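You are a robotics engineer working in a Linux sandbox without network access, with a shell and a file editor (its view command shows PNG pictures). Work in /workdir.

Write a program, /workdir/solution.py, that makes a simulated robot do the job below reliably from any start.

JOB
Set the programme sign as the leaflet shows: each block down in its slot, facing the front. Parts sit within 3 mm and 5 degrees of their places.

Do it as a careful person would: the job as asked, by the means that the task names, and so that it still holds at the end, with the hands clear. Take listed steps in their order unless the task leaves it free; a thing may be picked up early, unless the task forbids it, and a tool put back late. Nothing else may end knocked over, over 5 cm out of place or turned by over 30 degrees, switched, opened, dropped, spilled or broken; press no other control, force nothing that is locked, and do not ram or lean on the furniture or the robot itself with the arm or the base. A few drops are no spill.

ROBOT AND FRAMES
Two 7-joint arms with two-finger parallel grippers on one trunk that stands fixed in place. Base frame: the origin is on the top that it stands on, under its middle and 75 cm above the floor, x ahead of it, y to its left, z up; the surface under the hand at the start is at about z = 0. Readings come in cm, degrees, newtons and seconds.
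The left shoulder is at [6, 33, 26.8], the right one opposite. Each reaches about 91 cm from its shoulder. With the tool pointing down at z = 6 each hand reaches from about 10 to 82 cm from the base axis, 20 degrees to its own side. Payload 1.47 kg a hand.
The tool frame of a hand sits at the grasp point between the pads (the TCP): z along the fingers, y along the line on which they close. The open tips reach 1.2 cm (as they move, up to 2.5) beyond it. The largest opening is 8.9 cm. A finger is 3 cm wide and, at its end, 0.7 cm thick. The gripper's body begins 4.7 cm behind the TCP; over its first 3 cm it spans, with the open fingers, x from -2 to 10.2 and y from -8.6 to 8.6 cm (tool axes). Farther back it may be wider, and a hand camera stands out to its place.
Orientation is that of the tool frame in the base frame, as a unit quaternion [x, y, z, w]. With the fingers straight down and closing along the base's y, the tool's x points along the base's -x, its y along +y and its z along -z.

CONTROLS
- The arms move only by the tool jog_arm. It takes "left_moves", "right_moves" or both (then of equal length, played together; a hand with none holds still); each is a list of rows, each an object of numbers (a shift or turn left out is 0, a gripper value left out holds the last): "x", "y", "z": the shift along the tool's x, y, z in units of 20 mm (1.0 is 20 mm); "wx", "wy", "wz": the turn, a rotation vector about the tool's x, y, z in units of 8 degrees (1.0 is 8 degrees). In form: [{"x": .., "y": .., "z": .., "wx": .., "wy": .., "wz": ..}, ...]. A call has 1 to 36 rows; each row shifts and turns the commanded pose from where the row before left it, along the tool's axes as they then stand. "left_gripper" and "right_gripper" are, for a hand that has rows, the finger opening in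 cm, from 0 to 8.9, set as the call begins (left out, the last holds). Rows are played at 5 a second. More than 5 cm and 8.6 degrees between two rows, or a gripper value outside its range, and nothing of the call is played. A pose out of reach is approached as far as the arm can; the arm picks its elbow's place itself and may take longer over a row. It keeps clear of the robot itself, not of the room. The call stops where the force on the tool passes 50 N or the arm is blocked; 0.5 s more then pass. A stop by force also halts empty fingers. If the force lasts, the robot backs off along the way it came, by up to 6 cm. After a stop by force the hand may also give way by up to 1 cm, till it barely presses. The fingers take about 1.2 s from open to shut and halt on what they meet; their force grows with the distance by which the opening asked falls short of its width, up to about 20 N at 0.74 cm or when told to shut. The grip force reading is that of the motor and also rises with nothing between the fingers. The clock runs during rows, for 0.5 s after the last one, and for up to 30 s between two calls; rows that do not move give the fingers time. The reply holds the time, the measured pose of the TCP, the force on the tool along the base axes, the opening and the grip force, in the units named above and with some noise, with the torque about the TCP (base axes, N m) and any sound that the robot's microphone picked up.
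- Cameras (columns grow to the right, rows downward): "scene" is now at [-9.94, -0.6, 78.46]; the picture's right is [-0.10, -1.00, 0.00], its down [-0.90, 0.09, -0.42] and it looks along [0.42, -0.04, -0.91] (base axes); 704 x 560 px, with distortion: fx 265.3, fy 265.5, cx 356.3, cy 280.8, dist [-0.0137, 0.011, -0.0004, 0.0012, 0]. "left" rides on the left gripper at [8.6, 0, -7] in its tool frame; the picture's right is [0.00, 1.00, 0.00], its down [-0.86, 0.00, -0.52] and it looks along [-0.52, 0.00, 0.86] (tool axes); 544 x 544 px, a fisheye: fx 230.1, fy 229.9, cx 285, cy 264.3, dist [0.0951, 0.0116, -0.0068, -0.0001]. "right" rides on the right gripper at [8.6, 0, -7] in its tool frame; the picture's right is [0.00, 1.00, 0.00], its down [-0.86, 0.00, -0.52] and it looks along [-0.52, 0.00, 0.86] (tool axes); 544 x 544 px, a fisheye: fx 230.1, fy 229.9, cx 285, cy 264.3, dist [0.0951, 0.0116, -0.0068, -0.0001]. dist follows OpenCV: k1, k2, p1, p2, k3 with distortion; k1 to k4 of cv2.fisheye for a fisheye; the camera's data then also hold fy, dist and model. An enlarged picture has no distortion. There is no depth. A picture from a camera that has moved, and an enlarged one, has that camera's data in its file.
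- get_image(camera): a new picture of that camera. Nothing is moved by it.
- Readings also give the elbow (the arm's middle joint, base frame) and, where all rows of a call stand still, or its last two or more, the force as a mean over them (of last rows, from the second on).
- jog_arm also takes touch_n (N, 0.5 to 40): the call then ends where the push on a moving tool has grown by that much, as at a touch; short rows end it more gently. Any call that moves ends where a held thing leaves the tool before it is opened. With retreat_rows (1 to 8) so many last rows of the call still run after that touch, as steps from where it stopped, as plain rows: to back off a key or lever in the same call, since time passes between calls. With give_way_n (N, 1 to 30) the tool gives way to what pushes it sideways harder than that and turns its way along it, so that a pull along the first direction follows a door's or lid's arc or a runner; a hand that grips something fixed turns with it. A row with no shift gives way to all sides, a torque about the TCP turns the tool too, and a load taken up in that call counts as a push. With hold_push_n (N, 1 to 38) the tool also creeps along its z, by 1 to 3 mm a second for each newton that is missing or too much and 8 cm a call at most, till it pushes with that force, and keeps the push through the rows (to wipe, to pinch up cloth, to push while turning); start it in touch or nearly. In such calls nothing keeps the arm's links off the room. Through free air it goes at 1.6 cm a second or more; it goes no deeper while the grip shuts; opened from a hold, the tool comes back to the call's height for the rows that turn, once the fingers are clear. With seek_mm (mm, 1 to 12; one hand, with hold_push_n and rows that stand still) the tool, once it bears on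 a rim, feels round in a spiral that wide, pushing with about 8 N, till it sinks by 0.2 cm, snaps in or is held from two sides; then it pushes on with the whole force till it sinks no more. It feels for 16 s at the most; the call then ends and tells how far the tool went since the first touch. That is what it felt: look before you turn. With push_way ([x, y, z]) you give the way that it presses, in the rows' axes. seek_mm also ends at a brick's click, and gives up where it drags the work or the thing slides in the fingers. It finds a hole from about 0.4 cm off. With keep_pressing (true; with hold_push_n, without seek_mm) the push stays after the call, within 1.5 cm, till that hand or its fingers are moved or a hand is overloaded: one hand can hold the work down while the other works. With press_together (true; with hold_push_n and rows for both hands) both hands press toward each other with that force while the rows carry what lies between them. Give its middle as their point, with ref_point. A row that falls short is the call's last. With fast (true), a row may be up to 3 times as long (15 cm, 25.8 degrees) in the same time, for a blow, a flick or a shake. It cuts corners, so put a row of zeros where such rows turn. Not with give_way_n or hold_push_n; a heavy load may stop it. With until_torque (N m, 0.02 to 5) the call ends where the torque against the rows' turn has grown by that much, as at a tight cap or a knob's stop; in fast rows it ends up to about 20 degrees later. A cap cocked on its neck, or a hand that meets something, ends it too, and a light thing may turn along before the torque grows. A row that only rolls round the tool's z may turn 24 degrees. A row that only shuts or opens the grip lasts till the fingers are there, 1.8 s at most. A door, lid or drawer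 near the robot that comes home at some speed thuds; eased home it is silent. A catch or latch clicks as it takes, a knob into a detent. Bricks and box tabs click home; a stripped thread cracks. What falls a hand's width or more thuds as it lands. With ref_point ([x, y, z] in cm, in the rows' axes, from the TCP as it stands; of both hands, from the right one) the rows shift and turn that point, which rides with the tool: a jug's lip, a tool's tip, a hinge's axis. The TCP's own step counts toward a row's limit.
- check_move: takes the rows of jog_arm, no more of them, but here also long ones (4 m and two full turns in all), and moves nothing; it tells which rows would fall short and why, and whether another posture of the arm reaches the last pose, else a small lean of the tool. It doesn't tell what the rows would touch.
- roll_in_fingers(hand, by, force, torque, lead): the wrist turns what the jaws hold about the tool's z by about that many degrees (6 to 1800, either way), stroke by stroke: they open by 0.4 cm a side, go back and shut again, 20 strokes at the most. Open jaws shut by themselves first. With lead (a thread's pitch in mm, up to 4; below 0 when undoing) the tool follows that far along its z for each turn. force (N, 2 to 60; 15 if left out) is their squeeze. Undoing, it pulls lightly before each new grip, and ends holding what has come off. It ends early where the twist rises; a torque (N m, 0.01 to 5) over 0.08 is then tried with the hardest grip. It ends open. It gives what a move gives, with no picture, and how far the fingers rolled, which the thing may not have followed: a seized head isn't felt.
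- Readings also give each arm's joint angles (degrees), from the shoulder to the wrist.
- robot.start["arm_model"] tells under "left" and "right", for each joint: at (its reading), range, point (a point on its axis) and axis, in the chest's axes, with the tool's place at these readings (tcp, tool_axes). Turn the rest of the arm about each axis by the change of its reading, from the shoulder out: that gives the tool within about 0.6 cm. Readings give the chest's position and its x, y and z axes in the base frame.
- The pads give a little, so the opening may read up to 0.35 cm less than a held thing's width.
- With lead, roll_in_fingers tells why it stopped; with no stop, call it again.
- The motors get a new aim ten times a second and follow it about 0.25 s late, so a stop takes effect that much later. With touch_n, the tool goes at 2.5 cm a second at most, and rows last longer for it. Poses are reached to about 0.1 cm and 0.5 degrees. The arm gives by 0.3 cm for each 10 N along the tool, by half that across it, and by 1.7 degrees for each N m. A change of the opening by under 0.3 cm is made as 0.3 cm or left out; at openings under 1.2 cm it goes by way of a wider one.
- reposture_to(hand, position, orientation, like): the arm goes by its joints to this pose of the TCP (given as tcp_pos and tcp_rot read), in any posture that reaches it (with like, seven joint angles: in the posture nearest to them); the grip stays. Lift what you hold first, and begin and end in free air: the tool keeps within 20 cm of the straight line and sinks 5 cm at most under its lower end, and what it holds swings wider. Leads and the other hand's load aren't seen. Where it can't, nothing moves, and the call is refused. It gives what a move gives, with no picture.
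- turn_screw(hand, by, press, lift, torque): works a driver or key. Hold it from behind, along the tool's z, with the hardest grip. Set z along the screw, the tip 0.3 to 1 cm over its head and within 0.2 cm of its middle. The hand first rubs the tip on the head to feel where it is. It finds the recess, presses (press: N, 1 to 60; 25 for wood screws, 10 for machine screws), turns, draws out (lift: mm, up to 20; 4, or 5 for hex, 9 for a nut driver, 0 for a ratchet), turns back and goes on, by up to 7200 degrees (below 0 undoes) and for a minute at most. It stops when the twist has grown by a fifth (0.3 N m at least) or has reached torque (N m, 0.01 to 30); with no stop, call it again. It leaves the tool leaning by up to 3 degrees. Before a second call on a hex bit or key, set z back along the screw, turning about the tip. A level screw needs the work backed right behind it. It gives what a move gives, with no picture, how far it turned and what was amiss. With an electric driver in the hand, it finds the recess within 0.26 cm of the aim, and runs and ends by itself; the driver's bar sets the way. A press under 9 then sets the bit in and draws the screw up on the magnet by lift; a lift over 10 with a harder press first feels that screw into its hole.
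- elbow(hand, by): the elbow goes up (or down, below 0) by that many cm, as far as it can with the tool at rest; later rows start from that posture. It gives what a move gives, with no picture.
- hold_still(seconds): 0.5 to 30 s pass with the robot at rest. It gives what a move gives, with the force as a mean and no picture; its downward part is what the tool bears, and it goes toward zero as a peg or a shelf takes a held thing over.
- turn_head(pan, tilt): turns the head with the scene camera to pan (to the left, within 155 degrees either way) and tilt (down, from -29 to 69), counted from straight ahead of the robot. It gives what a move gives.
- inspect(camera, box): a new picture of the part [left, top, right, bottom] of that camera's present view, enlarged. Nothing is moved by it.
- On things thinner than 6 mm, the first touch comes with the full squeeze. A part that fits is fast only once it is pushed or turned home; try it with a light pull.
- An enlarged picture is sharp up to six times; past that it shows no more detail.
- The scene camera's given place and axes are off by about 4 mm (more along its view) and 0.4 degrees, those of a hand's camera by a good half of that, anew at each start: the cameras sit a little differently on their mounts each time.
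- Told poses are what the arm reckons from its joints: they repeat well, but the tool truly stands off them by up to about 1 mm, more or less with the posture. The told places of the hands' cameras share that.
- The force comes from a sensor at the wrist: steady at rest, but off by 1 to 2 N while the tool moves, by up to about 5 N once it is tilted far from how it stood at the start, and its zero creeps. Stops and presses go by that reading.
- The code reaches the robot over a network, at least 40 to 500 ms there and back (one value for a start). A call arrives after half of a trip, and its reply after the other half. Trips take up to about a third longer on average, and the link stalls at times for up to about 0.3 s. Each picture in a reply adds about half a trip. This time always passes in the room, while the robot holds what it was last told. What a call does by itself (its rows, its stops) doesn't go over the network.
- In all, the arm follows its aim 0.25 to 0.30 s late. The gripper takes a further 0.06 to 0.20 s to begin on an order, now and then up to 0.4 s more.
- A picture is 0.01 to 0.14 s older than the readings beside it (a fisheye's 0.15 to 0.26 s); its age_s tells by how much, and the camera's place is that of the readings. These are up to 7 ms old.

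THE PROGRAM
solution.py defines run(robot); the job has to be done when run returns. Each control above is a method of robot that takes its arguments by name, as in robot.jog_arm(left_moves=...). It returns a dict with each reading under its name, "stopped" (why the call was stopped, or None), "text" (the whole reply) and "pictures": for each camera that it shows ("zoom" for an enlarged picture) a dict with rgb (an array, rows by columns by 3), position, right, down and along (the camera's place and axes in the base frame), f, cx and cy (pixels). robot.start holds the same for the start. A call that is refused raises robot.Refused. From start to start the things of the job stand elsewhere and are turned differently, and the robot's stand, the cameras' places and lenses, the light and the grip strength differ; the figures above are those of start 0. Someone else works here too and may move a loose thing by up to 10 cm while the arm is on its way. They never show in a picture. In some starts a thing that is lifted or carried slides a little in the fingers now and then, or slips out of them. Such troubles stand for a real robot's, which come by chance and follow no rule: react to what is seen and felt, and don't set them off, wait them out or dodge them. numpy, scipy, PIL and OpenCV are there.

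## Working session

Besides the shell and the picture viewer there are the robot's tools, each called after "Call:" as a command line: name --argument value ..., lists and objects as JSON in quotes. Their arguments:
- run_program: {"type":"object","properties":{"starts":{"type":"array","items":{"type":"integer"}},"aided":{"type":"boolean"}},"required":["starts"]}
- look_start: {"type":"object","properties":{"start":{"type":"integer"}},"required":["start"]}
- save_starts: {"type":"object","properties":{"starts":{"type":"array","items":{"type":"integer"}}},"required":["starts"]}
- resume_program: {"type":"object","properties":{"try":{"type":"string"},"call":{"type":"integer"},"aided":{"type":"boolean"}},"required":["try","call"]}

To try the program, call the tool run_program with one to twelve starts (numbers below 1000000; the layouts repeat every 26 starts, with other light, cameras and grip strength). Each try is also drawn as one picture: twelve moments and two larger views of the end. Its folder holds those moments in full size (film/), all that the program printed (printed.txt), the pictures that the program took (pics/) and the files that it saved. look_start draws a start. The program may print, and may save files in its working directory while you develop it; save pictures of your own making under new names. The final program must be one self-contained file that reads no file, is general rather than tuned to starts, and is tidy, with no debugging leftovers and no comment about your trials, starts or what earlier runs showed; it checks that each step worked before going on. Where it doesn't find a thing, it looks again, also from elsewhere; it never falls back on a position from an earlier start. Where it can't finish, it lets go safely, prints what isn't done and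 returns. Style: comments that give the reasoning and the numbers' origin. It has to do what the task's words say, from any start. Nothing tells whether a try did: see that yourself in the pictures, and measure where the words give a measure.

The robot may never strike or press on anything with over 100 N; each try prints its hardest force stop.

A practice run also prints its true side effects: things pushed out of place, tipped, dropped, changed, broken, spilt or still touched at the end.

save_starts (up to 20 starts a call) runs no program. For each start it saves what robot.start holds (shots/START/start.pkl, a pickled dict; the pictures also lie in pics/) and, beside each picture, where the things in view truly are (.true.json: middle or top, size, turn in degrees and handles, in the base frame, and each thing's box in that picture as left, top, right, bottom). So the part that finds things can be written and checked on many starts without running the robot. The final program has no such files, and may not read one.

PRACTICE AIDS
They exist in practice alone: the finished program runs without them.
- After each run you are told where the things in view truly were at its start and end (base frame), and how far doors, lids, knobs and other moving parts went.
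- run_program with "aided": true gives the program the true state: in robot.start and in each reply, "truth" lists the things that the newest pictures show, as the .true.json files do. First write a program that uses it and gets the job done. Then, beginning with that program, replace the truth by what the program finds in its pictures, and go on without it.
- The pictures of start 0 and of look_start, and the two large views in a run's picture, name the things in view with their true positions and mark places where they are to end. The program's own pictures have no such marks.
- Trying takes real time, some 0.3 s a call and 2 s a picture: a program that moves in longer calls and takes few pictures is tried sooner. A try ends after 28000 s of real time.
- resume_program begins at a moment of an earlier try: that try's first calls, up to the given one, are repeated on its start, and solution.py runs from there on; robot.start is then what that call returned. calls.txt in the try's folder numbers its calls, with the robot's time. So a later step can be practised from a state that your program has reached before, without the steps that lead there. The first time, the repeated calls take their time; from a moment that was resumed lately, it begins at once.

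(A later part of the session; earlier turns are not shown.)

View /workdir/dev/a.png

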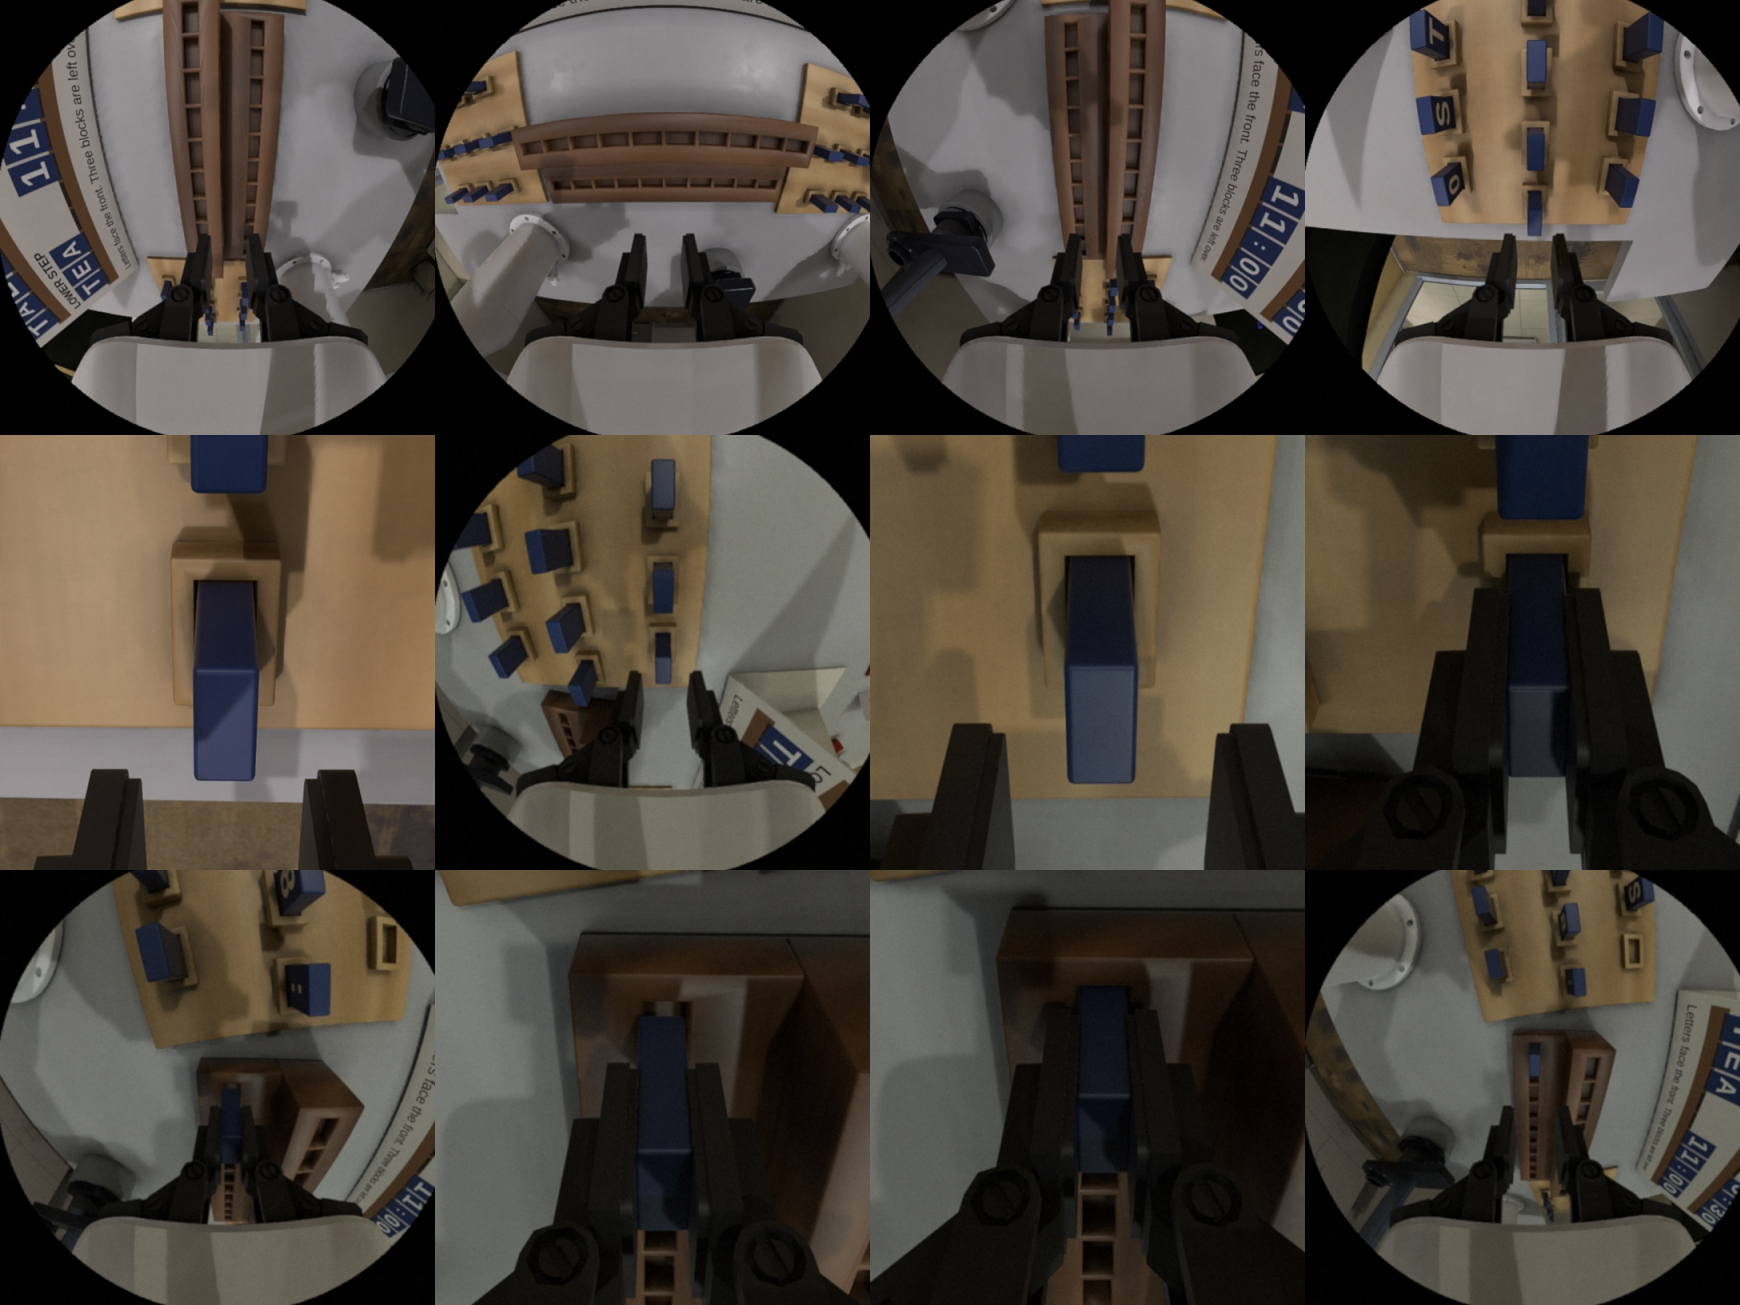

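```bash
mkdir -p /workdir/src; cd /workdir; cat > src/a_geometry.py <<'E'
"""Sets the programme sign as the leaflet shows it.

The head camera finds the stand, the leaflet and the blocks. A block is told by comparing its
face with the leaflet's tiles, so neither the text nor the font is built in. Each block is then
measured again by a hand camera, taken by its faces, and felt into its slot. A block that can't
go straight there (it lies, has slid in the fingers, or no one grip reaches both places) is first
stood up on the bare table. Whatever comes as a surprise leads to a new look at the whole table.

Lengths are in cm, angles in degrees, forces in N. A pose is a 4 x 4 matrix in the base frame.
Block, stand and leaflet all have x along the reading direction, y to the back and z up.
"""
import itertools
from collections import namedtuple

import cv2
import numpy as np
from numpy.linalg import inv, norm
from scipy.ndimage import binary_fill_holes, gaussian_filter1d
from scipy.optimize import least_squares
from scipy.spatial.transform import Rotation

# The things' own sizes, measured in enlarged pictures.
BLOCK = np.array([1.3, 0.6, 2.3])       # half sizes of a block
ROUNDING = 0.08                         # radius of its edges
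STAND = np.array([16.0, 5.5])           # half length and half depth of the stand
RISER = 0.95                            # y where its upper step begins
STEPS = ((-2.77, 2.8), (3.21, 6.8))     # y of the slots and height, for lower and upper step
COLUMNS, PITCH = 10, 3.05               # slots in a step, and their spacing
SLOT = np.array([1.36, 0.66])           # half sizes of a slot's mouth
DEPTH = 1.2                             # of a slot, and of a pocket in the trays
POCKET = np.array([1.95, 1.25])         # half outer sizes of a pocket
BOARD = 0.9                             # thickness of a tray
SHEET = np.array([21.0, 29.7])          # half width and height of the leaflet (A3)
BARS, BAR = (5.8, 16.15), 19.8          # heights of its two brown bars, and their half length
TILE_RISE, TILE_PITCH = 3.45, 3.875     # a tile's middle above its bar, and the tiles' spacing

UP = np.array([0.0, 0.0, 1.0])
CORNERS = np.array(list(itertools.product((-1, 1), repeat=3)), float)


class Surprise(Exception):
    """The world is not as it was last seen, or a step did not work."""


# ---------------------------------------------------------------- geometry

def frame(position=(0, 0, 0), axes=np.eye(3)):
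    pose = np.eye(4)
    pose[:3, :3], pose[:3, 3] = axes, position
    return pose


def shift(x=0.0, y=0.0, z=0.0):
    return frame((x, y, z))


def turn(x=0.0, y=0.0, z=0.0):
    """The turn by a rotation vector."""
    return frame(axes=Rotation.from_rotvec((x, y, z), degrees=True).as_matrix())


def nudge(six):
    return shift(*six[:3]) @ turn(*six[3:])


def turn_of(pose):
    return Rotation.from_matrix(pose[:3, :3]).as_rotvec(degrees=True)


def heading(vector):
    return np.degrees(np.arctan2(vector[1], vector[0]))


def level(pose, height=0.0):
    """The pose set upright at that height."""
    return shift(*pose[:2, 3], height) @ turn(z=heading(pose[:3, 0]))


def apply(pose, points):
    return np.asarray(points) @ pose[:3, :3].T + pose[:3, 3]


def unit(vectors):
    return vectors / norm(vectors, axis=-1, keepdims=True)


def distance(a, b):
    return norm(a[:3, 3] - b[:3, 3])


def lattice(xs, ys, zs):
    return np.stack(np.meshgrid(xs, ys, zs, indexing='ij'), -1).squeeze()


class Box(namedtuple('Box', 'pose half')):
    @classmethod
    def spanning(cls, pose, low, high):
        low, high = np.array(low, float), np.array(high, float)
        return cls(pose @ shift(*(low + high) / 2), abs(high - low) / 2)

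    def corners(self):
        return apply(self.pose, CORNERS * self.half)

    def skin(self, spacing):
        """Points on its faces."""
        points = lattice(*[np.linspace(-h, h, int(2 * h / spacing) + 2) for h in self.half])
        return apply(self.pose, points[(abs(points) >= self.half - 1e-6).any(-1)])

    def gap(self, points):
        """How far outside the points lie (below 0: inside)."""
        beyond = abs(apply(inv(self.pose), points)) - self.half
        return norm(np.maximum(beyond, 0), axis=-1) + np.minimum(beyond.max(-1), 0)

    def hides(self, points, eye):
        """Whether the line of sight passes through the box; its own faces stay in view."""
        back, half = inv(self.pose), self.half - 0.02
        start = apply(back, eye)
        way = apply(back, points) - start + 1e-9
        a, b = (-half - start) / way, (half - start) / way
        enter, leave = np.minimum(a, b).max(-1), np.maximum(a, b).min(-1)
        return (0 < enter) & (enter < np.minimum(leave, 1))


def stand_boxes(pose):
    return [Box.spanning(pose, (-STAND[0], front, 0), (*STAND, top))
            for front, (_, top) in zip((-STAND[1], RISER), STEPS)]


def slot_pose(slot):
    """Where a seated block is, in the stand's frame. A slot is (step, column)."""
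    y, top = STEPS[slot[0]]
    return shift((slot[1] - (COLUMNS - 1) / 2) * PITCH, y, top - DEPTH + BLOCK[2])


def hand_boxes(pose, opening):
    """Finger tips, fingers and knuckles (measured in pictures), then palm, camera and wrist."""
    inner = opening / 2
    boxes = [Box.spanning(pose, (-1.5, side * inner, near), (1.5, side * (inner + thick), far))
             for near, far, thick in ((0.5, 2.5, 0.7), (-1.5, 0.5, 1.3), (-3, -1.5, 2.5), (-7.7, -3, 4.15))
             for side in (-1, 1)]
    return boxes + [Box.spanning(pose, (-2, -5, -7.7), (3.5, 5, -4.7)),
                    Box.spanning(pose, (3.5, -4, -7.7), (10.2, 4, -4.7)),
                    Box.spanning(pose, (-4, -6, -14), (11, 6, -7.7)),
                    Box.spanning(pose, (-5.5, -5.5, -30), (5.5, 5.5, -14))]

E
cat > src/b_vision.py <<'E'

# ---------------------------------------------------------------- pictures

def colour_cast(rgb):
    """The commonest colour among bright pixels; table, leaflet and arms are all neutral."""
    pixels = rgb[::3, ::3].reshape(-1, 3).astype(float)
    pixels = pixels[(pixels.min(1) > 30) & (pixels.max(1) < 250)]
    tint = np.log(pixels) - np.log(pixels).mean(1, keepdims=True)
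    cast = np.zeros(3)
    for width in (0.2, 0.15, 0.1, 0.07, 0.05, 0.05):
        weight = pixels.min(1) ** 2 * np.exp(-((tint - cast) ** 2).sum(1) / (2 * width ** 2))
        cast = weight @ tint / weight.sum()
    return np.exp(cast)


BLUENESS = np.array([-0.5, -0.5, 1.0])


def is_blue(rgb):
    """Blocks measure 0.3 and more, the table 0, wood -0.3 and less."""
    return rgb @ BLUENESS > 0.14 * (rgb.mean(-1) + 10)


def is_brown(rgb):
    """The stand's wood and the leaflet's bars are redder than the yellowish trays and floor."""
    light = rgb.mean(-1) + 10
    return (rgb @ (1, -1.8, 0.8) > 0.03 * light) & (rgb @ (1, 0, -1) > 0.1 * light)


class View:
    """A picture that is read at points in space."""

    def __init__(self, picture, cast, correction=np.eye(4), screens=()):
        self.lens = picture
        self.rgb = cv2.GaussianBlur(picture['rgb'].astype(np.float32), (0, 0), 0.6) / cast.astype(np.float32)
        axes = np.column_stack([picture[name] for name in ('right', 'down', 'along')])
        self.pose = frame(picture['position'], Rotation.from_matrix(axes).as_matrix()) @ correction
        self.eye = self.pose[:3, 3]
        self.screens = list(screens)    # the hand's own parts

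    def pixels(self, points):
        """Columns and rows of the points, and whether they are in the picture."""
        x, y, z = np.moveaxis(apply(inv(self.pose), points), -1, 0)
        model, k = self.lens.get('model'), self.lens.get('dist')
        radius = np.hypot(x, y) + 1e-9
        angle = np.arctan2(radius, z)
        if model == 'fisheye':
            scale = angle * np.polyval([*k[::-1], 1], angle ** 2) / radius
            u, v = x * scale, y * scale
        else:
            u, v = x / np.maximum(z, 0.1), y / np.maximum(z, 0.1)
        if model == 'radial':
            r2 = u * u + v * v
            gain = np.polyval([k[4], k[1], k[0], 1], r2)
            u, v = (u * gain + 2 * k[2] * u * v + k[3] * (r2 + 2 * u * u),
                    v * gain + 2 * k[3] * u * v + k[2] * (r2 + 2 * v * v))
        column = self.lens['f'] * u + self.lens['cx']
        row = self.lens.get('fy', self.lens['f']) * v + self.lens['cy']
        rows, columns = self.rgb.shape[:2]
        # A fisheye's picture fades to black 61 degrees off its axis.
        inside = (angle < np.radians(60)) & (column > 0) & (row > 0) & (column < columns - 1) & (row < rows - 1)
        return column, row, inside

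    def colours(self, points):
        """The colours at a 2-D or 3-D array of points."""
        column, row = (a.reshape(len(a), -1).astype(np.float32) for a in self.pixels(points)[:2])
        return cv2.remap(self.rgb, column, row, cv2.INTER_LINEAR).reshape(points.shape)

    def sees(self, points, screens=()):
        seen = self.pixels(points)[2]
        for box in [*self.screens, *screens]:
            seen[seen] = ~box.hides(points[seen], self.eye)
        return seen

    def cast_on(self, points, height):
        """Where the lines of sight through the points meet a level plane."""
        way = points - self.eye
        return self.eye + way * (height - self.eye[2]) / way[..., 2:]


def level_grid(centre, radius, step):
    ticks = step * np.arange(-int(radius / step), int(radius / step) + 1)
    return lattice(centre[0] + ticks, centre[1] + ticks, centre[2])


def blobs(mask, grid, least):
    """The mask's patches of at least that area, largest first, as points of the grid."""
    count, labels, stats, _ = cv2.connectedComponentsWithStats(mask.astype(np.uint8))
    area = stats[:, cv2.CC_STAT_AREA] * norm(grid[1, 0] - grid[0, 0]) ** 2
    return [grid[labels == i] for i in np.argsort(-area) if i > 0 and area[i] >= least]


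def match_outlines(view, colour, shapes, centre, radius, step, screens=()):
    """Slides the outline of each shape (a list of boxes round the origin) over the picture.

    Returns for each shape its best place at the centre's height, the area gained there
    (inside the outline: area of that colour less area of other colours), and the outline's area.
    """
    def outline(box):
        flat = view.cast_on(box.corners() + centre, centre[2]) - centre
        return cv2.convexHull((flat[:, 1::-1] / step).astype(np.float32))

    hulls = [[outline(box) for box in shape] for shape in shapes]
    half = int(max(abs(hull).max() for parts in hulls for hull in parts)) + 1
    grid = level_grid(centre, radius + half * step, step)
    mask = binary_fill_holes(colour(view.colours(grid)))    # glyphs are holes in the blue
    evidence = (np.where(mask, 1, -1) * view.sees(grid, screens)).astype(np.float32)
    results = []
    for parts in hulls:
        stencil = np.zeros((2 * half + 1,) * 2, np.float32)
        for hull in parts:
            cv2.fillConvexPoly(stencil, np.int32(16 * (hull + half)), 1, shift=4)
        gain = cv2.GaussianBlur(cv2.matchTemplate(evidence, stencil, cv2.TM_CCORR), (3, 3), 0)
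        i, j = np.unravel_index(gain.argmax(), gain.shape)
        results.append((grid[i + half, j + half], gain[i, j] * step ** 2, stencil.sum() * step ** 2))
    return results


# A short piece of an edge in a thing's frame. `contrast` weighs the colours whose rise towards
# `out` marks it (zeros: any change does); it shows `bulge` farther out, as the edge is rounded.
Edge = namedtuple('Edge', 'middle half out contrast bulge')
ANY = np.zeros(3)


def stand_edges(eye):
    edges = []
    for (y, top), sides in zip(STEPS, (((-STAND[1], -1),), ((RISER, -1), (STAND[1], 1)))):
        for x in PITCH * (np.arange(COLUMNS) - (COLUMNS - 1) / 2):
            for s in (-1, 1):   # a slot is darker than its rim
                edges.append(Edge((x, y + s * SLOT[1], top), (0.9, 0, 0), (0, s, 0), (1, 0, 0), 0))
                edges.append(Edge((x + s * SLOT[0], y, top), (0, 0.4, 0), (s, 0, 0), (1, 0, 0), 0))
            edges += [Edge((x, side, top), (1, 0, 0), (0, s, 0), ANY, 0) for side, s in sides]
        edges += [Edge((s * STAND[0], y + d, top), (0, 0.6, 0), (s, 0, 0), ANY, 0)
                  for s in (-1, 1) for d in (-1.3, 0, 1.3)]
    return edges


def block_edges(eye):
    edges, core, axes = [], BLOCK - ROUNDING, np.eye(3)
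    for along, s, t in itertools.product(range(3), (-1, 1), (-1, 1)):
        one, other = s * axes[along - 1], t * axes[along - 2]
        facing = [face @ eye > abs(face) @ BLOCK for face in (one, other)]
        pieces = int(round(BLOCK[along] / 0.35))
        half = axes[along] * (BLOCK[along] - 0.15) / pieces
        for k in range(1 - pieces, pieces, 2):
            middle = (one + other) * core + k * half
            if all(facing):
                edges.append(Edge(middle + 0.7 * ROUNDING * (one + other), half, one - other, ANY, 0))
            elif any(facing):
                edges.append(Edge(middle, half, one + other, -BLUENESS, ROUNDING))
    return edges


def measure_edges(view, model, pose, screens, reach):
    """Looks across each edge in view for where it really is.

    Returns, in the thing's frame, the edges' places, the directions looked along, and how far
    along them each edge was found (nan: not at all).
    """
    eye = apply(inv(pose), view.eye)
    middle, half, out, contrast, bulge = (np.array(a, float) for a in zip(*model(eye)))
    across = unit(np.cross(middle - eye, half))
    across *= np.sign((across * out).sum(1))[:, None]
    middle = middle + bulge[:, None] * across
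    seen = view.sees(apply(pose, middle + half), screens) & view.sees(apply(pose, middle - half), screens)
    middle, half, across, contrast = middle[seen], half[seen], across[seen], contrast[seen]
    if not seen.any():
        return middle, across, np.zeros(0)
    offsets, step = np.linspace(-reach, reach, 41, retstep=True)
    points = (middle[:, None, None] + np.linspace(-1, 1, 10)[:, None, None] * half[:, None, None]
              + offsets[:, None] * across[:, None, None])
    profile = view.colours(apply(pose, points)).mean(1) + 8
    slope = gaussian_filter1d(profile, 0.03 / step, axis=1, order=1, mode='nearest')
    slope /= step * profile.mean((1, 2))[:, None, None]
    strength = np.where(contrast.any(1)[:, None], (slope * contrast[:, None]).sum(2), norm(slope, axis=2))
    peak = np.clip(strength.argmax(1), 1, len(offsets) - 2)
    before, at, after = (strength[np.arange(len(peak)), peak + d] for d in (-1, 0, 1))
    found = offsets[peak] + step * 0.5 * (before - after) / (before - 2 * at + after - 1e-9)
    # A true edge changes the colour by about a tenth or more within a millimetre.
    return middle, across, np.where((at >= before) & (at >= after) & (at > 1.0), found, np.nan)


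def fit_edges(views, model, pose, slack, screens=lambda pose: (), reaches=(0.5, 0.35, 0.25, 0.2)):
    """Moves the pose till the model's edges lie on those in the pictures.

    `slack` is how far it may be off along and about its own axes. Returns the pose and the
    share of the edges in view that were found within a millimetre of their place.
    """
    moved, stiffness = np.zeros(6), 1 / np.square(slack)
    for reach in reaches:
        measured = [measure_edges(view, model, pose, screens(pose), reach) for view in views]
        middle, across, found = (np.concatenate(a) for a in zip(*measured))
        if len(found) < 4:
            return pose, 0.0
        lever = np.c_[across, np.radians(np.cross(middle, across))][np.isfinite(found)]
        miss, change = found[np.isfinite(found)], np.zeros(6)
        for spread in reach * np.array([1, 0.6, 0.4, 0.25, 0.2, 0.2]):
            weight = 1 / (spread ** 2 + (lever @ change - miss) ** 2)   # Cauchy: strays count little
            change = np.linalg.solve(lever.T * weight @ lever + np.diag(stiffness),
                                     lever.T * weight @ miss - stiffness * moved)
        pose, moved = pose @ nudge(change), moved + change
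    return pose, np.sum(abs(lever @ change - miss) < 0.1) / len(found)

E
cat > dev/lib.py <<'E'
import sys,glob,pickle,time
src=''.join(open(f).read() for f in sorted(glob.glob('/workdir/src/[a-y]_*.py')))
exec(compile(src,'solution','exec'))
np.set_printoptions(precision=2,suppress=True,linewidth=170)
def tpose(t): return shift(*t['centre'])@turn(z=t['yaw'])
def rpose(r,h): return frame(r[h+'_tcp_pos'],Rotation.from_quat(r[h+'_tcp_rot']).as_matrix())
def load11(s):
    log=pickle.load(open(f'/workdir/runs/011_start{s}/log.pkl','rb'))
    st=log[0][1]; cast={k:colour_cast(p['rgb']) for k,p in st['pictures'].items()}
    out=[]; r0=st; cam='scene'
    for t,r in log[1:]:
        if 'left_tcp_pos' in r: r0=r
        for k,p in r['pictures'].items():
            if k!='zoom': cam=k
            sc=hand_boxes(rpose(r0,cam),r0[cam+'_grip_width'])[:9] if cam!='scene' else ()
            v=View(p,cast[cam],screens=sc); v.cam=cam; v.zoom=k=='zoom'; v.r=r0; v.cast=cast[cam]
            out.append(v)
    truth=[r['truth'] for t,r in log if r.get('truth')][0]
    return out,truth
def draw(view,boxes,im=None,col=(0,255,0),k=1):
    if im is None: im=cv2.resize(np.clip(view.rgb[:,:,::-1]*1.3,0,255).astype(np.uint8),None,fx=k,fy=k,interpolation=cv2.INTER_CUBIC)
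    for b in boxes:
        c=b.corners()
        for i in range(8):
            for j in (1,2,4):
                if not i&j:
                    P=c[i]+np.linspace(0,1,9)[:,None]*(c[i|j]-c[i]); u,v,ok=view.pixels(P)
                    if ok.sum()>1: cv2.polylines(im,[np.int32(((np.c_[u,v][ok]+.5)*k-.5)*16)],False,col,1,cv2.LINE_AA,4)
    return im
def mont(ims,cols,name='/workdir/dev/a.png'):
    ims=[i if i.ndim==3 else cv2.cvtColor(i,cv2.COLOR_GRAY2BGR) for i in ims]
    H=max(i.shape[0] for i in ims);W=max(i.shape[1] for i in ims)
    ims=[np.pad(i,((0,H-i.shape[0]),(0,W-i.shape[1]),(0,0))) for i in ims]
    while len(ims)%cols: ims.append(np.zeros_like(ims[0]))
    cv2.imwrite(name,np.vstack([np.hstack(ims[i:i+cols]) for i in range(0,len(ims),cols)]))
S11=(3,7,15,16,18,23,35,46)
E
cat > dev/u1.py <<'E'
from lib import *
def find_stand(view):
    grid=level_grid((30,0,4),45,.5)
    cands=[]
    for b in blobs(is_brown(view.colours(grid))&view.sees(grid),grid,60)[:3]:
        centre=b.mean(0); yaws=np.arange(0,360,6.)
        for radius,step in ((10,.5),):
            res=match_outlines(view,is_brown,[stand_boxes(turn(z=y)@shift(z=-4)) for y in yaws],centre,radius,step)
            k=int(np.argmax([r[1] for r in res])); cands.append((res[k][1],res[k][0],yaws[k]))
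    g,centre,yaw=max(cands,key=lambda c:c[0]); out=[]
    for flip in (0,180):
        yaws=yaw+flip+np.arange(-8,8.1,1)
        res=match_outlines(view,is_brown,[stand_boxes(turn(z=y)@shift(z=-4)) for y in yaws],centre,4,.2)
        k=int(np.argmax([r[1] for r in res])); p0=shift(*res[k][0][:2])@turn(z=yaws[k])
        p,q=fit_edges([view],stand_edges,p0,(1,1,.3,.5,.5,3),stand_boxes,(.8,.5,.35,.25,.2))
        out.append((q,res[k][1]/res[k][2],p0,p))
    return sorted(out,key=lambda o:-o[0])
for s in S11:
    V,T=load11(s); S=level(tpose(T[0]))
    for i,v in enumerate(V):
        if i not in (0,3,5,6,7): continue
        t=time.time(); o=find_stand(v)
        e0=inv(S)@o[0][2]; e=inv(S)@o[0][3]
        print(s,i,v.cam,'q %.2f %.2f fill %.2f %.2f'%(o[0][0],o[1][0],o[0][1],o[1][1]),e0[:2,3],turn_of(e0)[2].round(1),e[:3,3],turn_of(e),'%.1fs'%(time.time()-t))
E
cd dev; python3 u1.py
```

```text
3 0 scene q 0.77 0.22 fill 0.89 0.96 [-0.45  0.29] 1.0 [-0.43  0.14 -0.17] [-0.18 -0.26  0.32] 0.2s
3 3 scene q 0.98 0.23 fill 0.89 0.95 [-0.41  0.16] 1.0 [-0.38  0.03 -0.12] [-0.12 -0.13  0.4 ] 0.2s
3 5 left q 0.95 0.37 fill 0.81 0.75 [-0.17  0.24] -0.0 [-0.09  0.24 -0.24] [0.34 0.01 0.41] 0.4s
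3 6 left q 0.88 0.09 fill 0.92 0.48 [-0.24  0.13] 1.0 [-0.29  0.04 -0.19] [0.13 0.   0.45] 0.3s
3 7 left q 0.94 0.43 fill 0.80 0.74 [-0.02 -0.16] 1.0 [-0.08 -0.2  -0.22] [ 0.12 -0.23  0.38] 0.4s
7 0 scene q 0.75 0.31 fill 0.91 0.96 [-0.4  -0.12] 1.0 [-0.26 -0.27 -0.09] [-0.08 -0.06  0.97] 0.2s
7 3 scene q 0.98 0.36 fill 0.89 0.95 [-0.13 -0.36] 1.0 [-0.15 -0.36 -0.1 ] [-0.43 -0.47  0.75] 0.2s
7 5 left q 0.96 0.43 fill 0.83 0.76 [-0.28 -0.14] -0.0 [-0.26 -0.09 -0.07] [-0.03  0.02  0.37] 0.4s
7 6 left q 0.93 0.20 fill 0.94 0.47 [ 0.07 -0.32] -0.0 [-0.02 -0.21 -0.05] [-0.17 -0.22  0.38] 0.3s
7 7 left q 0.99 0.45 fill 0.82 0.75 [ 0.1  -0.05] -0.0 [ 0.15  0.04 -0.09] [ 0.1  -0.19  0.3 ] 0.4s
15 0 scene q 0.66 0.26 fill 0.87 0.89 [-0.23  0.09] 1.0 [-0.22  0.05 -0.5 ] [-0.13  0.11  0.89] 0.2s
15 3 scene q 0.98 0.45 fill 0.87 0.89 [-0.34 -0.06] 1.0 [-0.15 -0.   -0.68] [-0.21 -0.04  0.81] 0.2s
15 5 left q 0.95 0.40 fill 0.79 0.73 [-0.13  0.09] -0.0 [-0.1   0.04 -0.35] [ 0.36 -0.12  0.32] 0.3s
15 6 left q 0.87 0.22 fill 0.90 0.45 [-0.12 -0.01] -0.0 [-0.04 -0.13 -0.3 ] [0.22 0.06 0.34] 0.3s
15 7 left q 0.93 0.44 fill 0.79 0.73 [ 0.12 -0.07] -0.0 [ 0.14 -0.11 -0.34] [-0.05 -0.02  0.21] 0.3s
16 0 scene q 0.58 0.21 fill 0.84 0.68 [ 0.51 -0.73] 0.0 [ 0.3  -0.73 -0.63] [-0.36 -0.29 -0.46] 0.2s
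16 3 scene q 0.97 0.30 fill 0.83 0.68 [ 0.32 -0.66] -1.0 [ 0.25 -0.67 -0.76] [-0.15 -0.22 -0.47] 0.1s
16 5 left q 0.97 0.39 fill 0.80 0.75 [0.26 0.33] -1.0 [ 0.07  0.34 -0.14] [ 0.14 -0.13 -0.66] 0.3s
16 6 left q 0.99 0.24 fill 0.91 0.46 [-0.28  0.16] -1.0 [-0.17  0.11 -0.15] [ 0.15 -0.03 -0.64] 0.3s
16 7 left q 0.95 0.43 fill 0.80 0.74 [ 0.08 -0.14] 0.0 [ 0.05 -0.17 -0.2 ] [-0.02  0.16 -0.67] 0.3s
18 0 scene q 0.82 0.33 fill 0.90 0.90 [-0.48  0.21] 0.0 [-0.36  0.12 -0.23] [ 0.   -0.09 -0.16] 0.2s
18 3 scene q 0.99 0.40 fill 0.88 0.90 [-0.31  0.15] 0.0 [-0.26  0.12 -0.25] [-0.1  -0.06 -0.16] 0.1s
18 5 left q 0.99 0.43 fill 0.77 0.71 [-0.22  0.11] -1.0 [-0.26  0.14 -0.56] [ 0.45  0.1  -0.36] 0.3s
18 6 left q 0.94 0.18 fill 0.86 0.42 [-0.17 -0.11] 0.0 [-0.11 -0.23 -0.54] [-0.12  0.21 -0.37] 0.3s
18 7 left q 0.98 0.41 fill 0.78 0.72 [ 0.32 -0.17] 0.0 [ 0.22 -0.14 -0.56] [-0.43 -0.22 -0.5 ] 0.3s
23 0 scene q 0.64 0.30 fill 0.91 0.84 [0.29 0.36] -0.0 [-0.15  0.26  0.24] [-0.05 -0.32  0.38] 0.2s
23 3 scene q 0.97 0.41 fill 0.89 0.82 [0.07 0.19] 1.0 [-0.3   0.23  0.33] [ 0.31 -0.35  0.4 ] 0.1s
23 5 left q 0.97 0.38 fill 0.84 0.79 [-0.08 -0.03] -0.0 [ 0.22 -0.16  0.17] [0.   0.09 0.09] 0.3s
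23 6 left q 0.98 0.12 fill 0.97 0.52 [-0.08  0.24] -0.0 [0.06 0.18 0.2 ] [-0.12 -0.1   0.04] 0.3s
23 7 left q 0.98 0.41 fill 0.85 0.80 [-0.17  0.03] -0.0 [-0.27  0.01  0.2 ] [-0.02 -0.28 -0.03] 0.3s
35 0 scene q 0.64 0.08 fill 0.90 0.58 [-0.24 -0.28] 1.0 [-0.29 -0.3  -0.48] [-0.03  0.21  0.68] 0.2s
35 3 scene q 0.89 0.12 fill 0.89 0.58 [-0.32 -0.15] 1.0 [-0.4  -0.33 -0.69] [-0.11  0.37  0.58] 0.2s
35 5 left q 0.97 0.38 fill 0.75 0.73 [-0.01  0.28] 0.0 [ 0.13  0.34 -0.41] [ 0.32 -0.24  0.35] 0.4s
35 6 left q 0.98 0.27 fill 0.87 0.45 [-0.12  0.4 ] 0.0 [-0.3   0.32 -0.4 ] [0.46 0.29 0.42] 0.3s
35 7 left q 0.98 0.39 fill 0.77 0.71 [-0.35 -0.09] 0.0 [-0.22 -0.12 -0.45] [-0.14  0.27  0.32] 0.3s
46 0 scene q 0.76 0.23 fill 0.92 0.92 [0.58 1.05] 1.0 [ 0.43  0.97 -0.33] [ 0.33 -0.16 -0.02] 0.2s
46 3 scene q 0.99 0.38 fill 0.90 0.92 [0.56 0.94] 1.0 [ 0.46  0.88 -0.34] [ 0.25 -0.2  -0.06] 0.1s
46 5 left q 0.96 0.39 fill 0.80 0.74 [-0.08  0.01] -0.0 [ 0.01 -0.03 -0.31] [0.05 0.12 0.14] 0.3s
46 6 left q 0.96 0.13 fill 0.91 0.46 [0.17 0.09] -0.0 [ 0.08 -0.01 -0.27] [-0.06 -0.1   0.1 ] 0.3s
46 7 left q 0.98 0.31 fill 0.90 0.79 [ 0.05 -0.04] -0.0 [ 0.02  0.01 -0.24] [-0.08  0.    0.14] 0.3s
```

```bash
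cd /workdir; cat > src/c_things.py <<'E'

# ---------------------------------------------------------------- the things

def search_stand(view, screens=()):
    """Where the stand's outline covers most brown; then its edges tell front from back."""
    def best(yaws, centre, radius, step):
        shapes = [stand_boxes(turn(z=yaw) @ shift(z=-centre[2])) for yaw in yaws]
        results = match_outlines(view, is_brown, shapes, centre, radius, step, screens)
        return max(((gain, yaw, place) for yaw, (place, gain, _) in zip(yaws, results)), key=lambda r: r[0])

    grid = level_grid((30, 0, 4), 45, 0.5)
    patches = blobs(is_brown(view.colours(grid)) & view.sees(grid, screens), grid, 30)[:3]
    if not patches:
        raise Surprise('the stand is not in view')
    _, yaw, centre = max((best(range(0, 360, 6), patch.mean(0), 10, 0.5) for patch in patches), key=lambda r: r[0])
    ways = [best(yaw + flip + np.arange(-8, 9), centre, 4, 0.2) for flip in (0, 180)]
    return [shift(*place[:2]) @ turn(z=yaw) for _, yaw, place in ways]


def fit_stand(view, guesses, filled=(), screens=()):
    """The best fit from those guesses, and the share of edges found."""
    def own_screens(pose):
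        return [*screens, *stand_boxes(pose), *(Box(pose @ slot_pose(s), BLOCK + 0.2) for s in filled)]

    return max((fit_edges([view], stand_edges, guess, (1, 1, 0.3, 0.5, 0.5, 3), own_screens,
                          (0.8, 0.5, 0.35, 0.25, 0.2)) for guess in guesses), key=lambda fit: fit[1])


def solve_mount(views, stands):
    """How a hand camera sits on its mount, from the stand as it was seen from several sides.

    With the right correction all views show one and the same stand, level on the table.
    """
    marks = np.array([slot_pose((step, column))[:3, 3] for step in (0, 1) for column in (1, 8)])
    seen = [apply(inv(view.pose) @ stand, marks) for view, stand in zip(views, stands)]

    def placed(x):
        return level(stands[0]) @ shift(x[6], x[7]) @ turn(z=x[8])

    def misses(x):
        apart = [apply(view.pose @ nudge(x[:6]), own) - apply(placed(x), marks) for view, own in zip(views, seen)]
        return np.r_[np.ravel(apart), 0.2 * x[:6]]  # 0.07 cm of noise against 0.35 cm or degrees of play

    result = least_squares(misses, np.zeros(9))
    return nudge(result.x[:6]), placed(result.x), abs(result.fun[:-6]).max()


def find_leaflet(view):
    """The leaflet's pose (origin amid its lower edge), from the two brown bars with blue above them."""
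    grid = level_grid((50, 0, 10), 45, 0.25)
    bars = []
    for patch in blobs(is_brown(view.colours(grid)) & view.sees(grid), grid, 25):
        middle = patch.mean(0)
        way = np.linalg.svd(patch - middle, full_matrices=False)[2][0]
        way *= -np.sign(np.cross(middle - view.eye, way)[2])    # from left to right
        along, beyond = (patch - middle) @ way, np.cross(UP, way)
        above = middle + np.linspace(-15, 15, 60)[:, None, None] * way + np.arange(2, 6)[:, None] * beyond
        if np.ptp(along) > 30 and np.ptp(patch @ beyond) < 5 and is_blue(view.colours(above)).mean() > 0.25:
            bars.append([middle + along.min() * way, middle + along.max() * way])
    if len(bars) != len(BARS):
        raise Surprise('the leaflet is not in view')
    ends = np.concatenate(sorted(bars, key=lambda bar: norm(np.mean(bar, 0) - view.eye)))
    model = [(side * BAR, 0, height) for height in BARS for side in (-1, 1)]

    def placed(x):
        return shift(x[0], x[1]) @ turn(z=x[2]) @ turn(x=-x[3])

    guess = [*ends[:2, :2].mean(0), heading(ends[1] - ends[0]), 30]
    return placed(least_squares(lambda x: (view.cast_on(apply(placed(x), model), 10) - ends).ravel(), guess).x)


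def ink(view, pose, half_width, half_height, step):
    """The brightness of an upright patch of the pose's x-z plane. Red parts white from blue best."""
    grid = lattice(step * np.arange(-half_width, half_width + 1), 0, step * np.arange(half_height, -half_height - 1, -1))
    return view.colours(apply(pose, grid.swapaxes(0, 1)))

E
cat > dev/u2.py <<'E'
from lib import *
ims=[]
for s in S11:
    V,T=load11(s); S=level(tpose(T[0]))
    for h in ('left','right'):
        vs=[v for v in V if v.cam==h and not v.zoom and v.r[h+'_tcp_pos'][2]>15]
        st=[fit_stand(v,search_stand(v))[0] for v in vs]
        c,p,m=solve_mount(vs,st); e=inv(S)@p
        print(s,h,len(vs),'corr',c[:3,3],turn_of(c),'stand',p[:2,3]-S[:2,3],turn_of(e)[2].round(2),'miss %.2f'%m, 'z',np.array([x[2,3] for x in st]))
    for i in (0,4):
        L=find_leaflet(V[i]); print('  leaflet',L[:3,3],Rotation.from_matrix(L[:3,:3]).as_euler('ZYX',degrees=True))
    im=np.vstack([np.hstack([ink(V[4],L@shift((c-4.5)*TILE_PITCH,0,b+TILE_RISE),20,32,.1) for c in range(10)]) for b in BARS[::-1]])
    im[32::65,::3]=255; im[::3,20::41]=255
    ims.append(cv2.resize(np.clip(im[:,:,::-1]*1.3,0,255).astype(np.uint8),None,fx=2,fy=2))
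mont(ims,2)
E
cd dev; python3 u2.py
```

```text
3 left 4 corr [ 0.2   0.15 -0.17] [ 0.09  0.04 -0.  ] stand [-0.01  0.09] 0.45 miss 0.06 z [-0.24 -0.19 -0.22 -0.19]
3 right 4 corr [ 0.11 -0.03 -0.56] [-0.26  0.12  0.06] stand [-0.05  0.07] 0.31 miss 0.07 z [-0.5  -0.47 -0.51 -0.46]
  leaflet [44.32 -9.66  0.  ] [-89.9    0.   -29.14]
  leaflet [44.39 -9.77  0.  ] [-89.78   0.   -27.52]
7 left 4 corr [ 0.   -0.1  -0.14] [ 0.1  -0.12 -0.08] stand [-0.02  0.07] 0.37 miss 0.05 z [-0.07 -0.05 -0.09 -0.01]
7 right 4 corr [ 0.11  0.19 -0.6 ] [-0.03 -0.09 -0.06] stand [-0.04  0.03] 0.33 miss 0.04 z [-0.61 -0.63 -0.64 -0.6 ]
  leaflet [38.85 10.58  0.  ] [-89.43   0.   -29.36]
  leaflet [38.87 10.52  0.  ] [-89.47   0.   -28.88]
15 left 4 corr [ 0.02  0.05 -0.34] [-0.05  0.07  0.04] stand [-0.02 -0.05] 0.29 miss 0.06 z [-0.35 -0.3  -0.34 -0.29]
15 right 3 corr [ 0.05  0.07 -0.21] [-0.01  0.06  0.03] stand [-0.04 -0.05] 0.15 miss 0.04 z [-0.26 -0.2  -0.2 ]
  leaflet [43.31  0.2   0.  ] [-89.48   0.   -32.86]
  leaflet [43.38  0.14  0.  ] [-89.56   0.   -31.21]
16 left 4 corr [ 0.25  0.04 -0.14] [-0.13 -0.   -0.03] stand [-0.09 -0.06] -0.63 miss 0.06 z [-0.14 -0.15 -0.2  -0.11]
16 right 3 corr [-0.06  0.11 -0.22] [-0.02  0.1   0.07] stand [ 0.01 -0.09] -0.6 miss 0.05 z [-0.25 -0.29 -0.21]
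  leaflet [43.39  0.8   0.  ] [-90.4   0.  -31.9]
  leaflet [43.4   0.74  0.  ] [-90.37   0.   -31.28]
18 left 3 corr [ 0.02  0.14 -0.58] [0.14 0.18 0.1 ] stand [0.01 0.01] -0.4 miss 0.03 z [-0.56 -0.54 -0.56]
18 right 4 corr [-0.16  0.08 -0.06] [ 0.07 -0.03  0.  ] stand [ 0.06 -0.06] -0.45 miss 0.05 z [-0.1  -0.09 -0.11 -0.06]
  leaflet [43.46 -0.52  0.  ] [-87.63   0.   -30.2 ]
  leaflet [43.56 -0.58  0.  ] [-87.7   0.  -28.4]
23 left 4 corr [-0.06  0.16  0.32] [ 0.15 -0.07 -0.03] stand [-0.04 -0.07] 0.04 miss 0.05 z [0.17 0.2  0.2  0.25]
23 right 4 corr [ 0.11  0.11 -0.21] [-0.32  0.12  0.06] stand [-0.08 -0.02] 0.2 miss 0.06 z [-0.31 -0.25 -0.27 -0.24]
  leaflet [44.17 -4.95  0.  ] [-89.35   0.   -28.37]
  leaflet [44.29 -4.94  0.  ] [-89.38   0.   -26.32]
35 left 4 corr [ 0.12  0.26 -0.29] [-0.24  0.23  0.12] stand [-0.08 -0.08] 0.39 miss 0.05 z [-0.41 -0.4  -0.45 -0.38]
35 right 4 corr [-0.07  0.18  0.05] [ 0.07 -0.16 -0.09] stand [-0.05 -0.07] 0.46 miss 0.08 z [-0.06 -0.02 -0.11  0.01]
  leaflet [43.75  0.25  0.  ] [-89.48   0.   -30.31]
  leaflet [43.83  0.18  0.  ] [-89.45   0.   -28.61]
46 left 3 corr [-0.01  0.16 -0.24] [ 0.07 -0.04 -0.02] stand [ 0.03 -0.03] 0.13 miss 0.05 z [-0.31 -0.27 -0.24]
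46 right 4 corr [ 0.22  0.25 -0.85] [-0.08 -0.02 -0.04] stand [-0.03 -0.02] 0.06 miss 0.05 z [-0.89 -0.87 -0.88 -0.82]
  leaflet [45.11 -4.79  0.  ] [-90.32   0.   -29.99]
  leaflet [45.15 -4.91  0.  ] [-90.27   0.   -28.69]
```

View /workdir/dev/a.png

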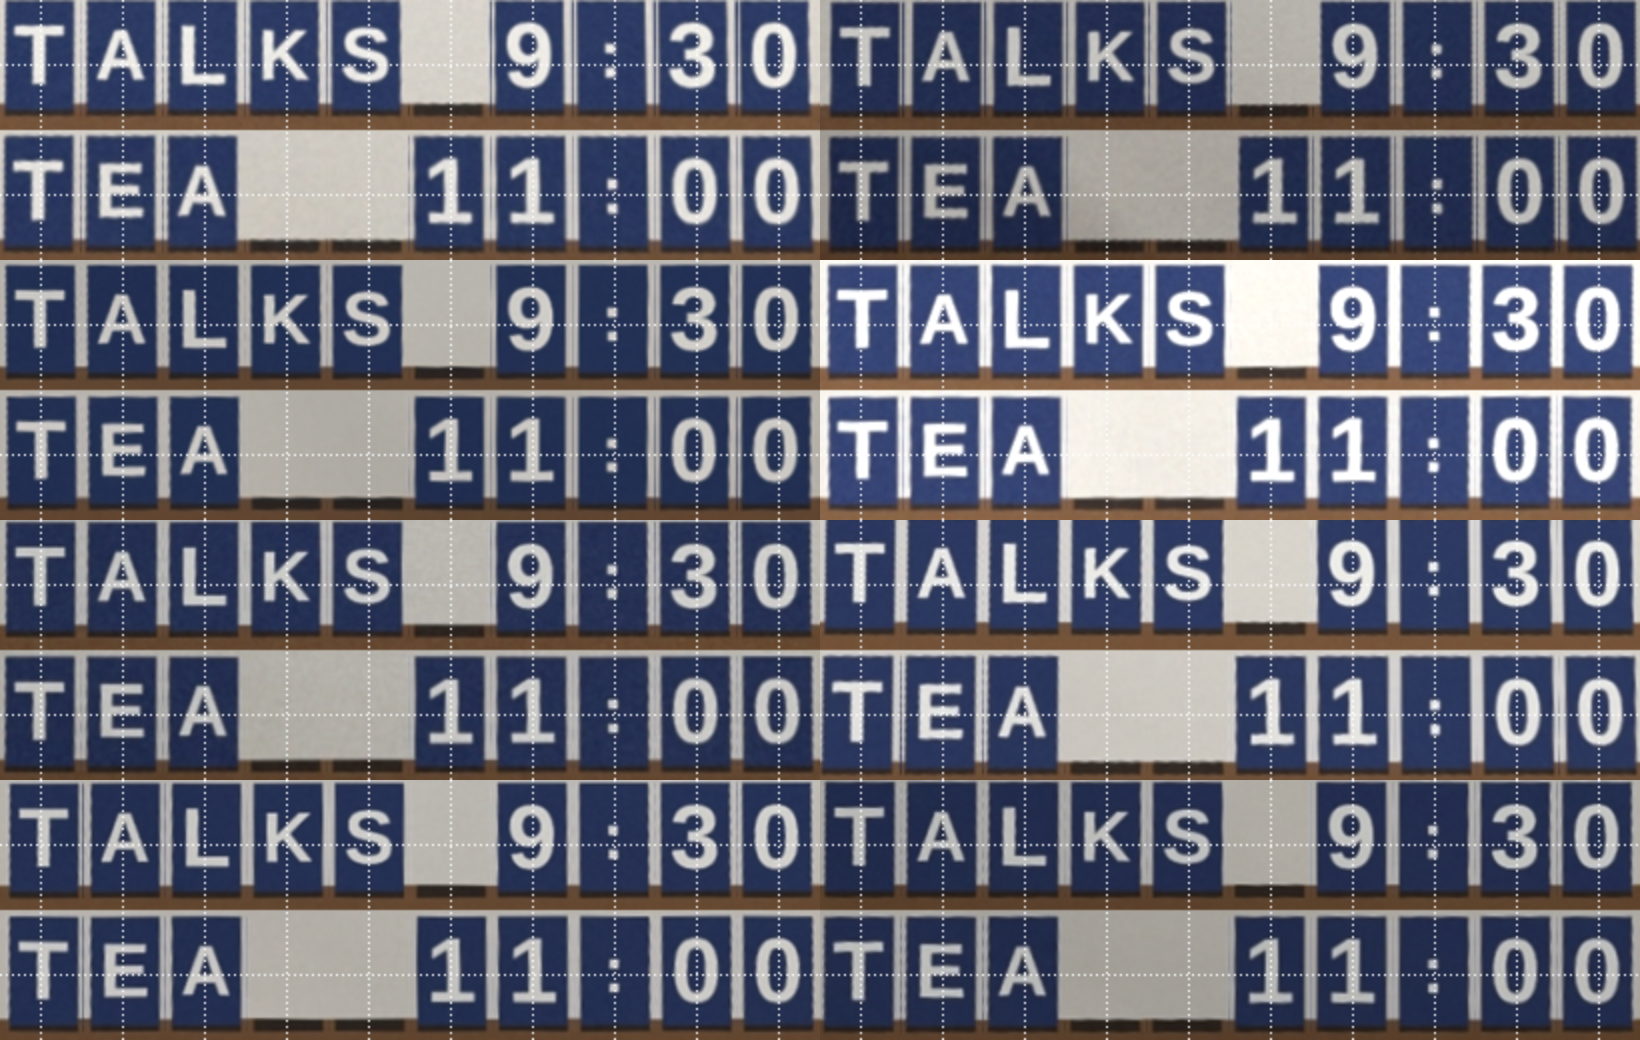

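```bash
cd /workdir/dev; cat > u3.py <<'E'
from lib import *
log=pickle.load(open('/workdir/runs/007_start1/log.pkl','rb'))
st=pickle.load(open('/workdir/shots/1/start.pkl','rb'))
cast=colour_cast(st['pictures']['left']['rgb']); vs=[]
for t,r in log:
    if 'left_tcp_pos' in r: r0=r
    if t=='img': vs.append(View(r['pictures']['left'],cast,screens=hand_boxes(rpose(r0,'left'),r0['left_grip_width'])[:9]))
print(np.array([v.eye for v in vs]))
fits=[fit_stand(v,search_stand(v)) for v in vs]
print([round(f[1],2) for f in fits]); print(np.array([f[0][:3,3] for f in fits]))
marks=np.array([slot_pose((step, column))[:3, 3] for step in (0, 1) for column in (1, 8)])
seen=[apply(inv(v.pose)@f[0],marks) for v,f in zip(vs,fits)]
def m(x):
    P=level(fits[0][0])@shift(x[6],x[7])@turn(z=x[8])
    return np.r_[np.ravel([apply(v.pose@nudge(x[:6]),o*x[9])-apply(P,marks*x[9]) for v,o in zip(vs,seen)]),.02*x[:6]]
r=least_squares(m,np.r_[np.zeros(9),1]); print(r.x,r.x[9],np.std(r.fun))
zs=[]
for s in S11:
    V,T=load11(s); v=V[3]; p=fit_stand(v,search_stand(v))[0]
    p,q=fit_edges([v],stand_edges,p,(5,5,5,.5,.5,3),stand_boxes,(.3,.25,.2,.2,.2)); zs.append(p[2,3])
print(np.array(zs),np.mean(zs))
E
python3 u3.py
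```

```text
[[32.06  0.65 29.02]
 [27.57  9.27 27.02]
 [19.4   3.61 26.93]
 [24.84  3.17 21.01]
 [32.    6.68 21.03]
 [22.06 -1.81 21.  ]
 [15.07 -0.9  28.93]]
[np.float64(0.81), np.float64(0.93), np.float64(0.97), np.float64(0.98), np.float64(0.91), np.float64(0.95), np.float64(0.88)]
[[23.69  0.79  0.32]
 [23.71  1.05  0.28]
 [23.55  1.18  0.29]
 [23.78  0.94  0.32]
 [23.59  0.74  0.33]
 [23.42  0.86  0.35]
 [23.56  0.96  0.35]]
[-0.2  -0.2   0.36 -0.19  0.34 -0.71 -0.07 -0.11  0.74  1.  ] 0.9973641738502863 0.043502999875427106
[-0.15 -0.08 -0.78 -0.85 -0.3   0.37 -0.76 -0.42] -0.3707303566781647
```

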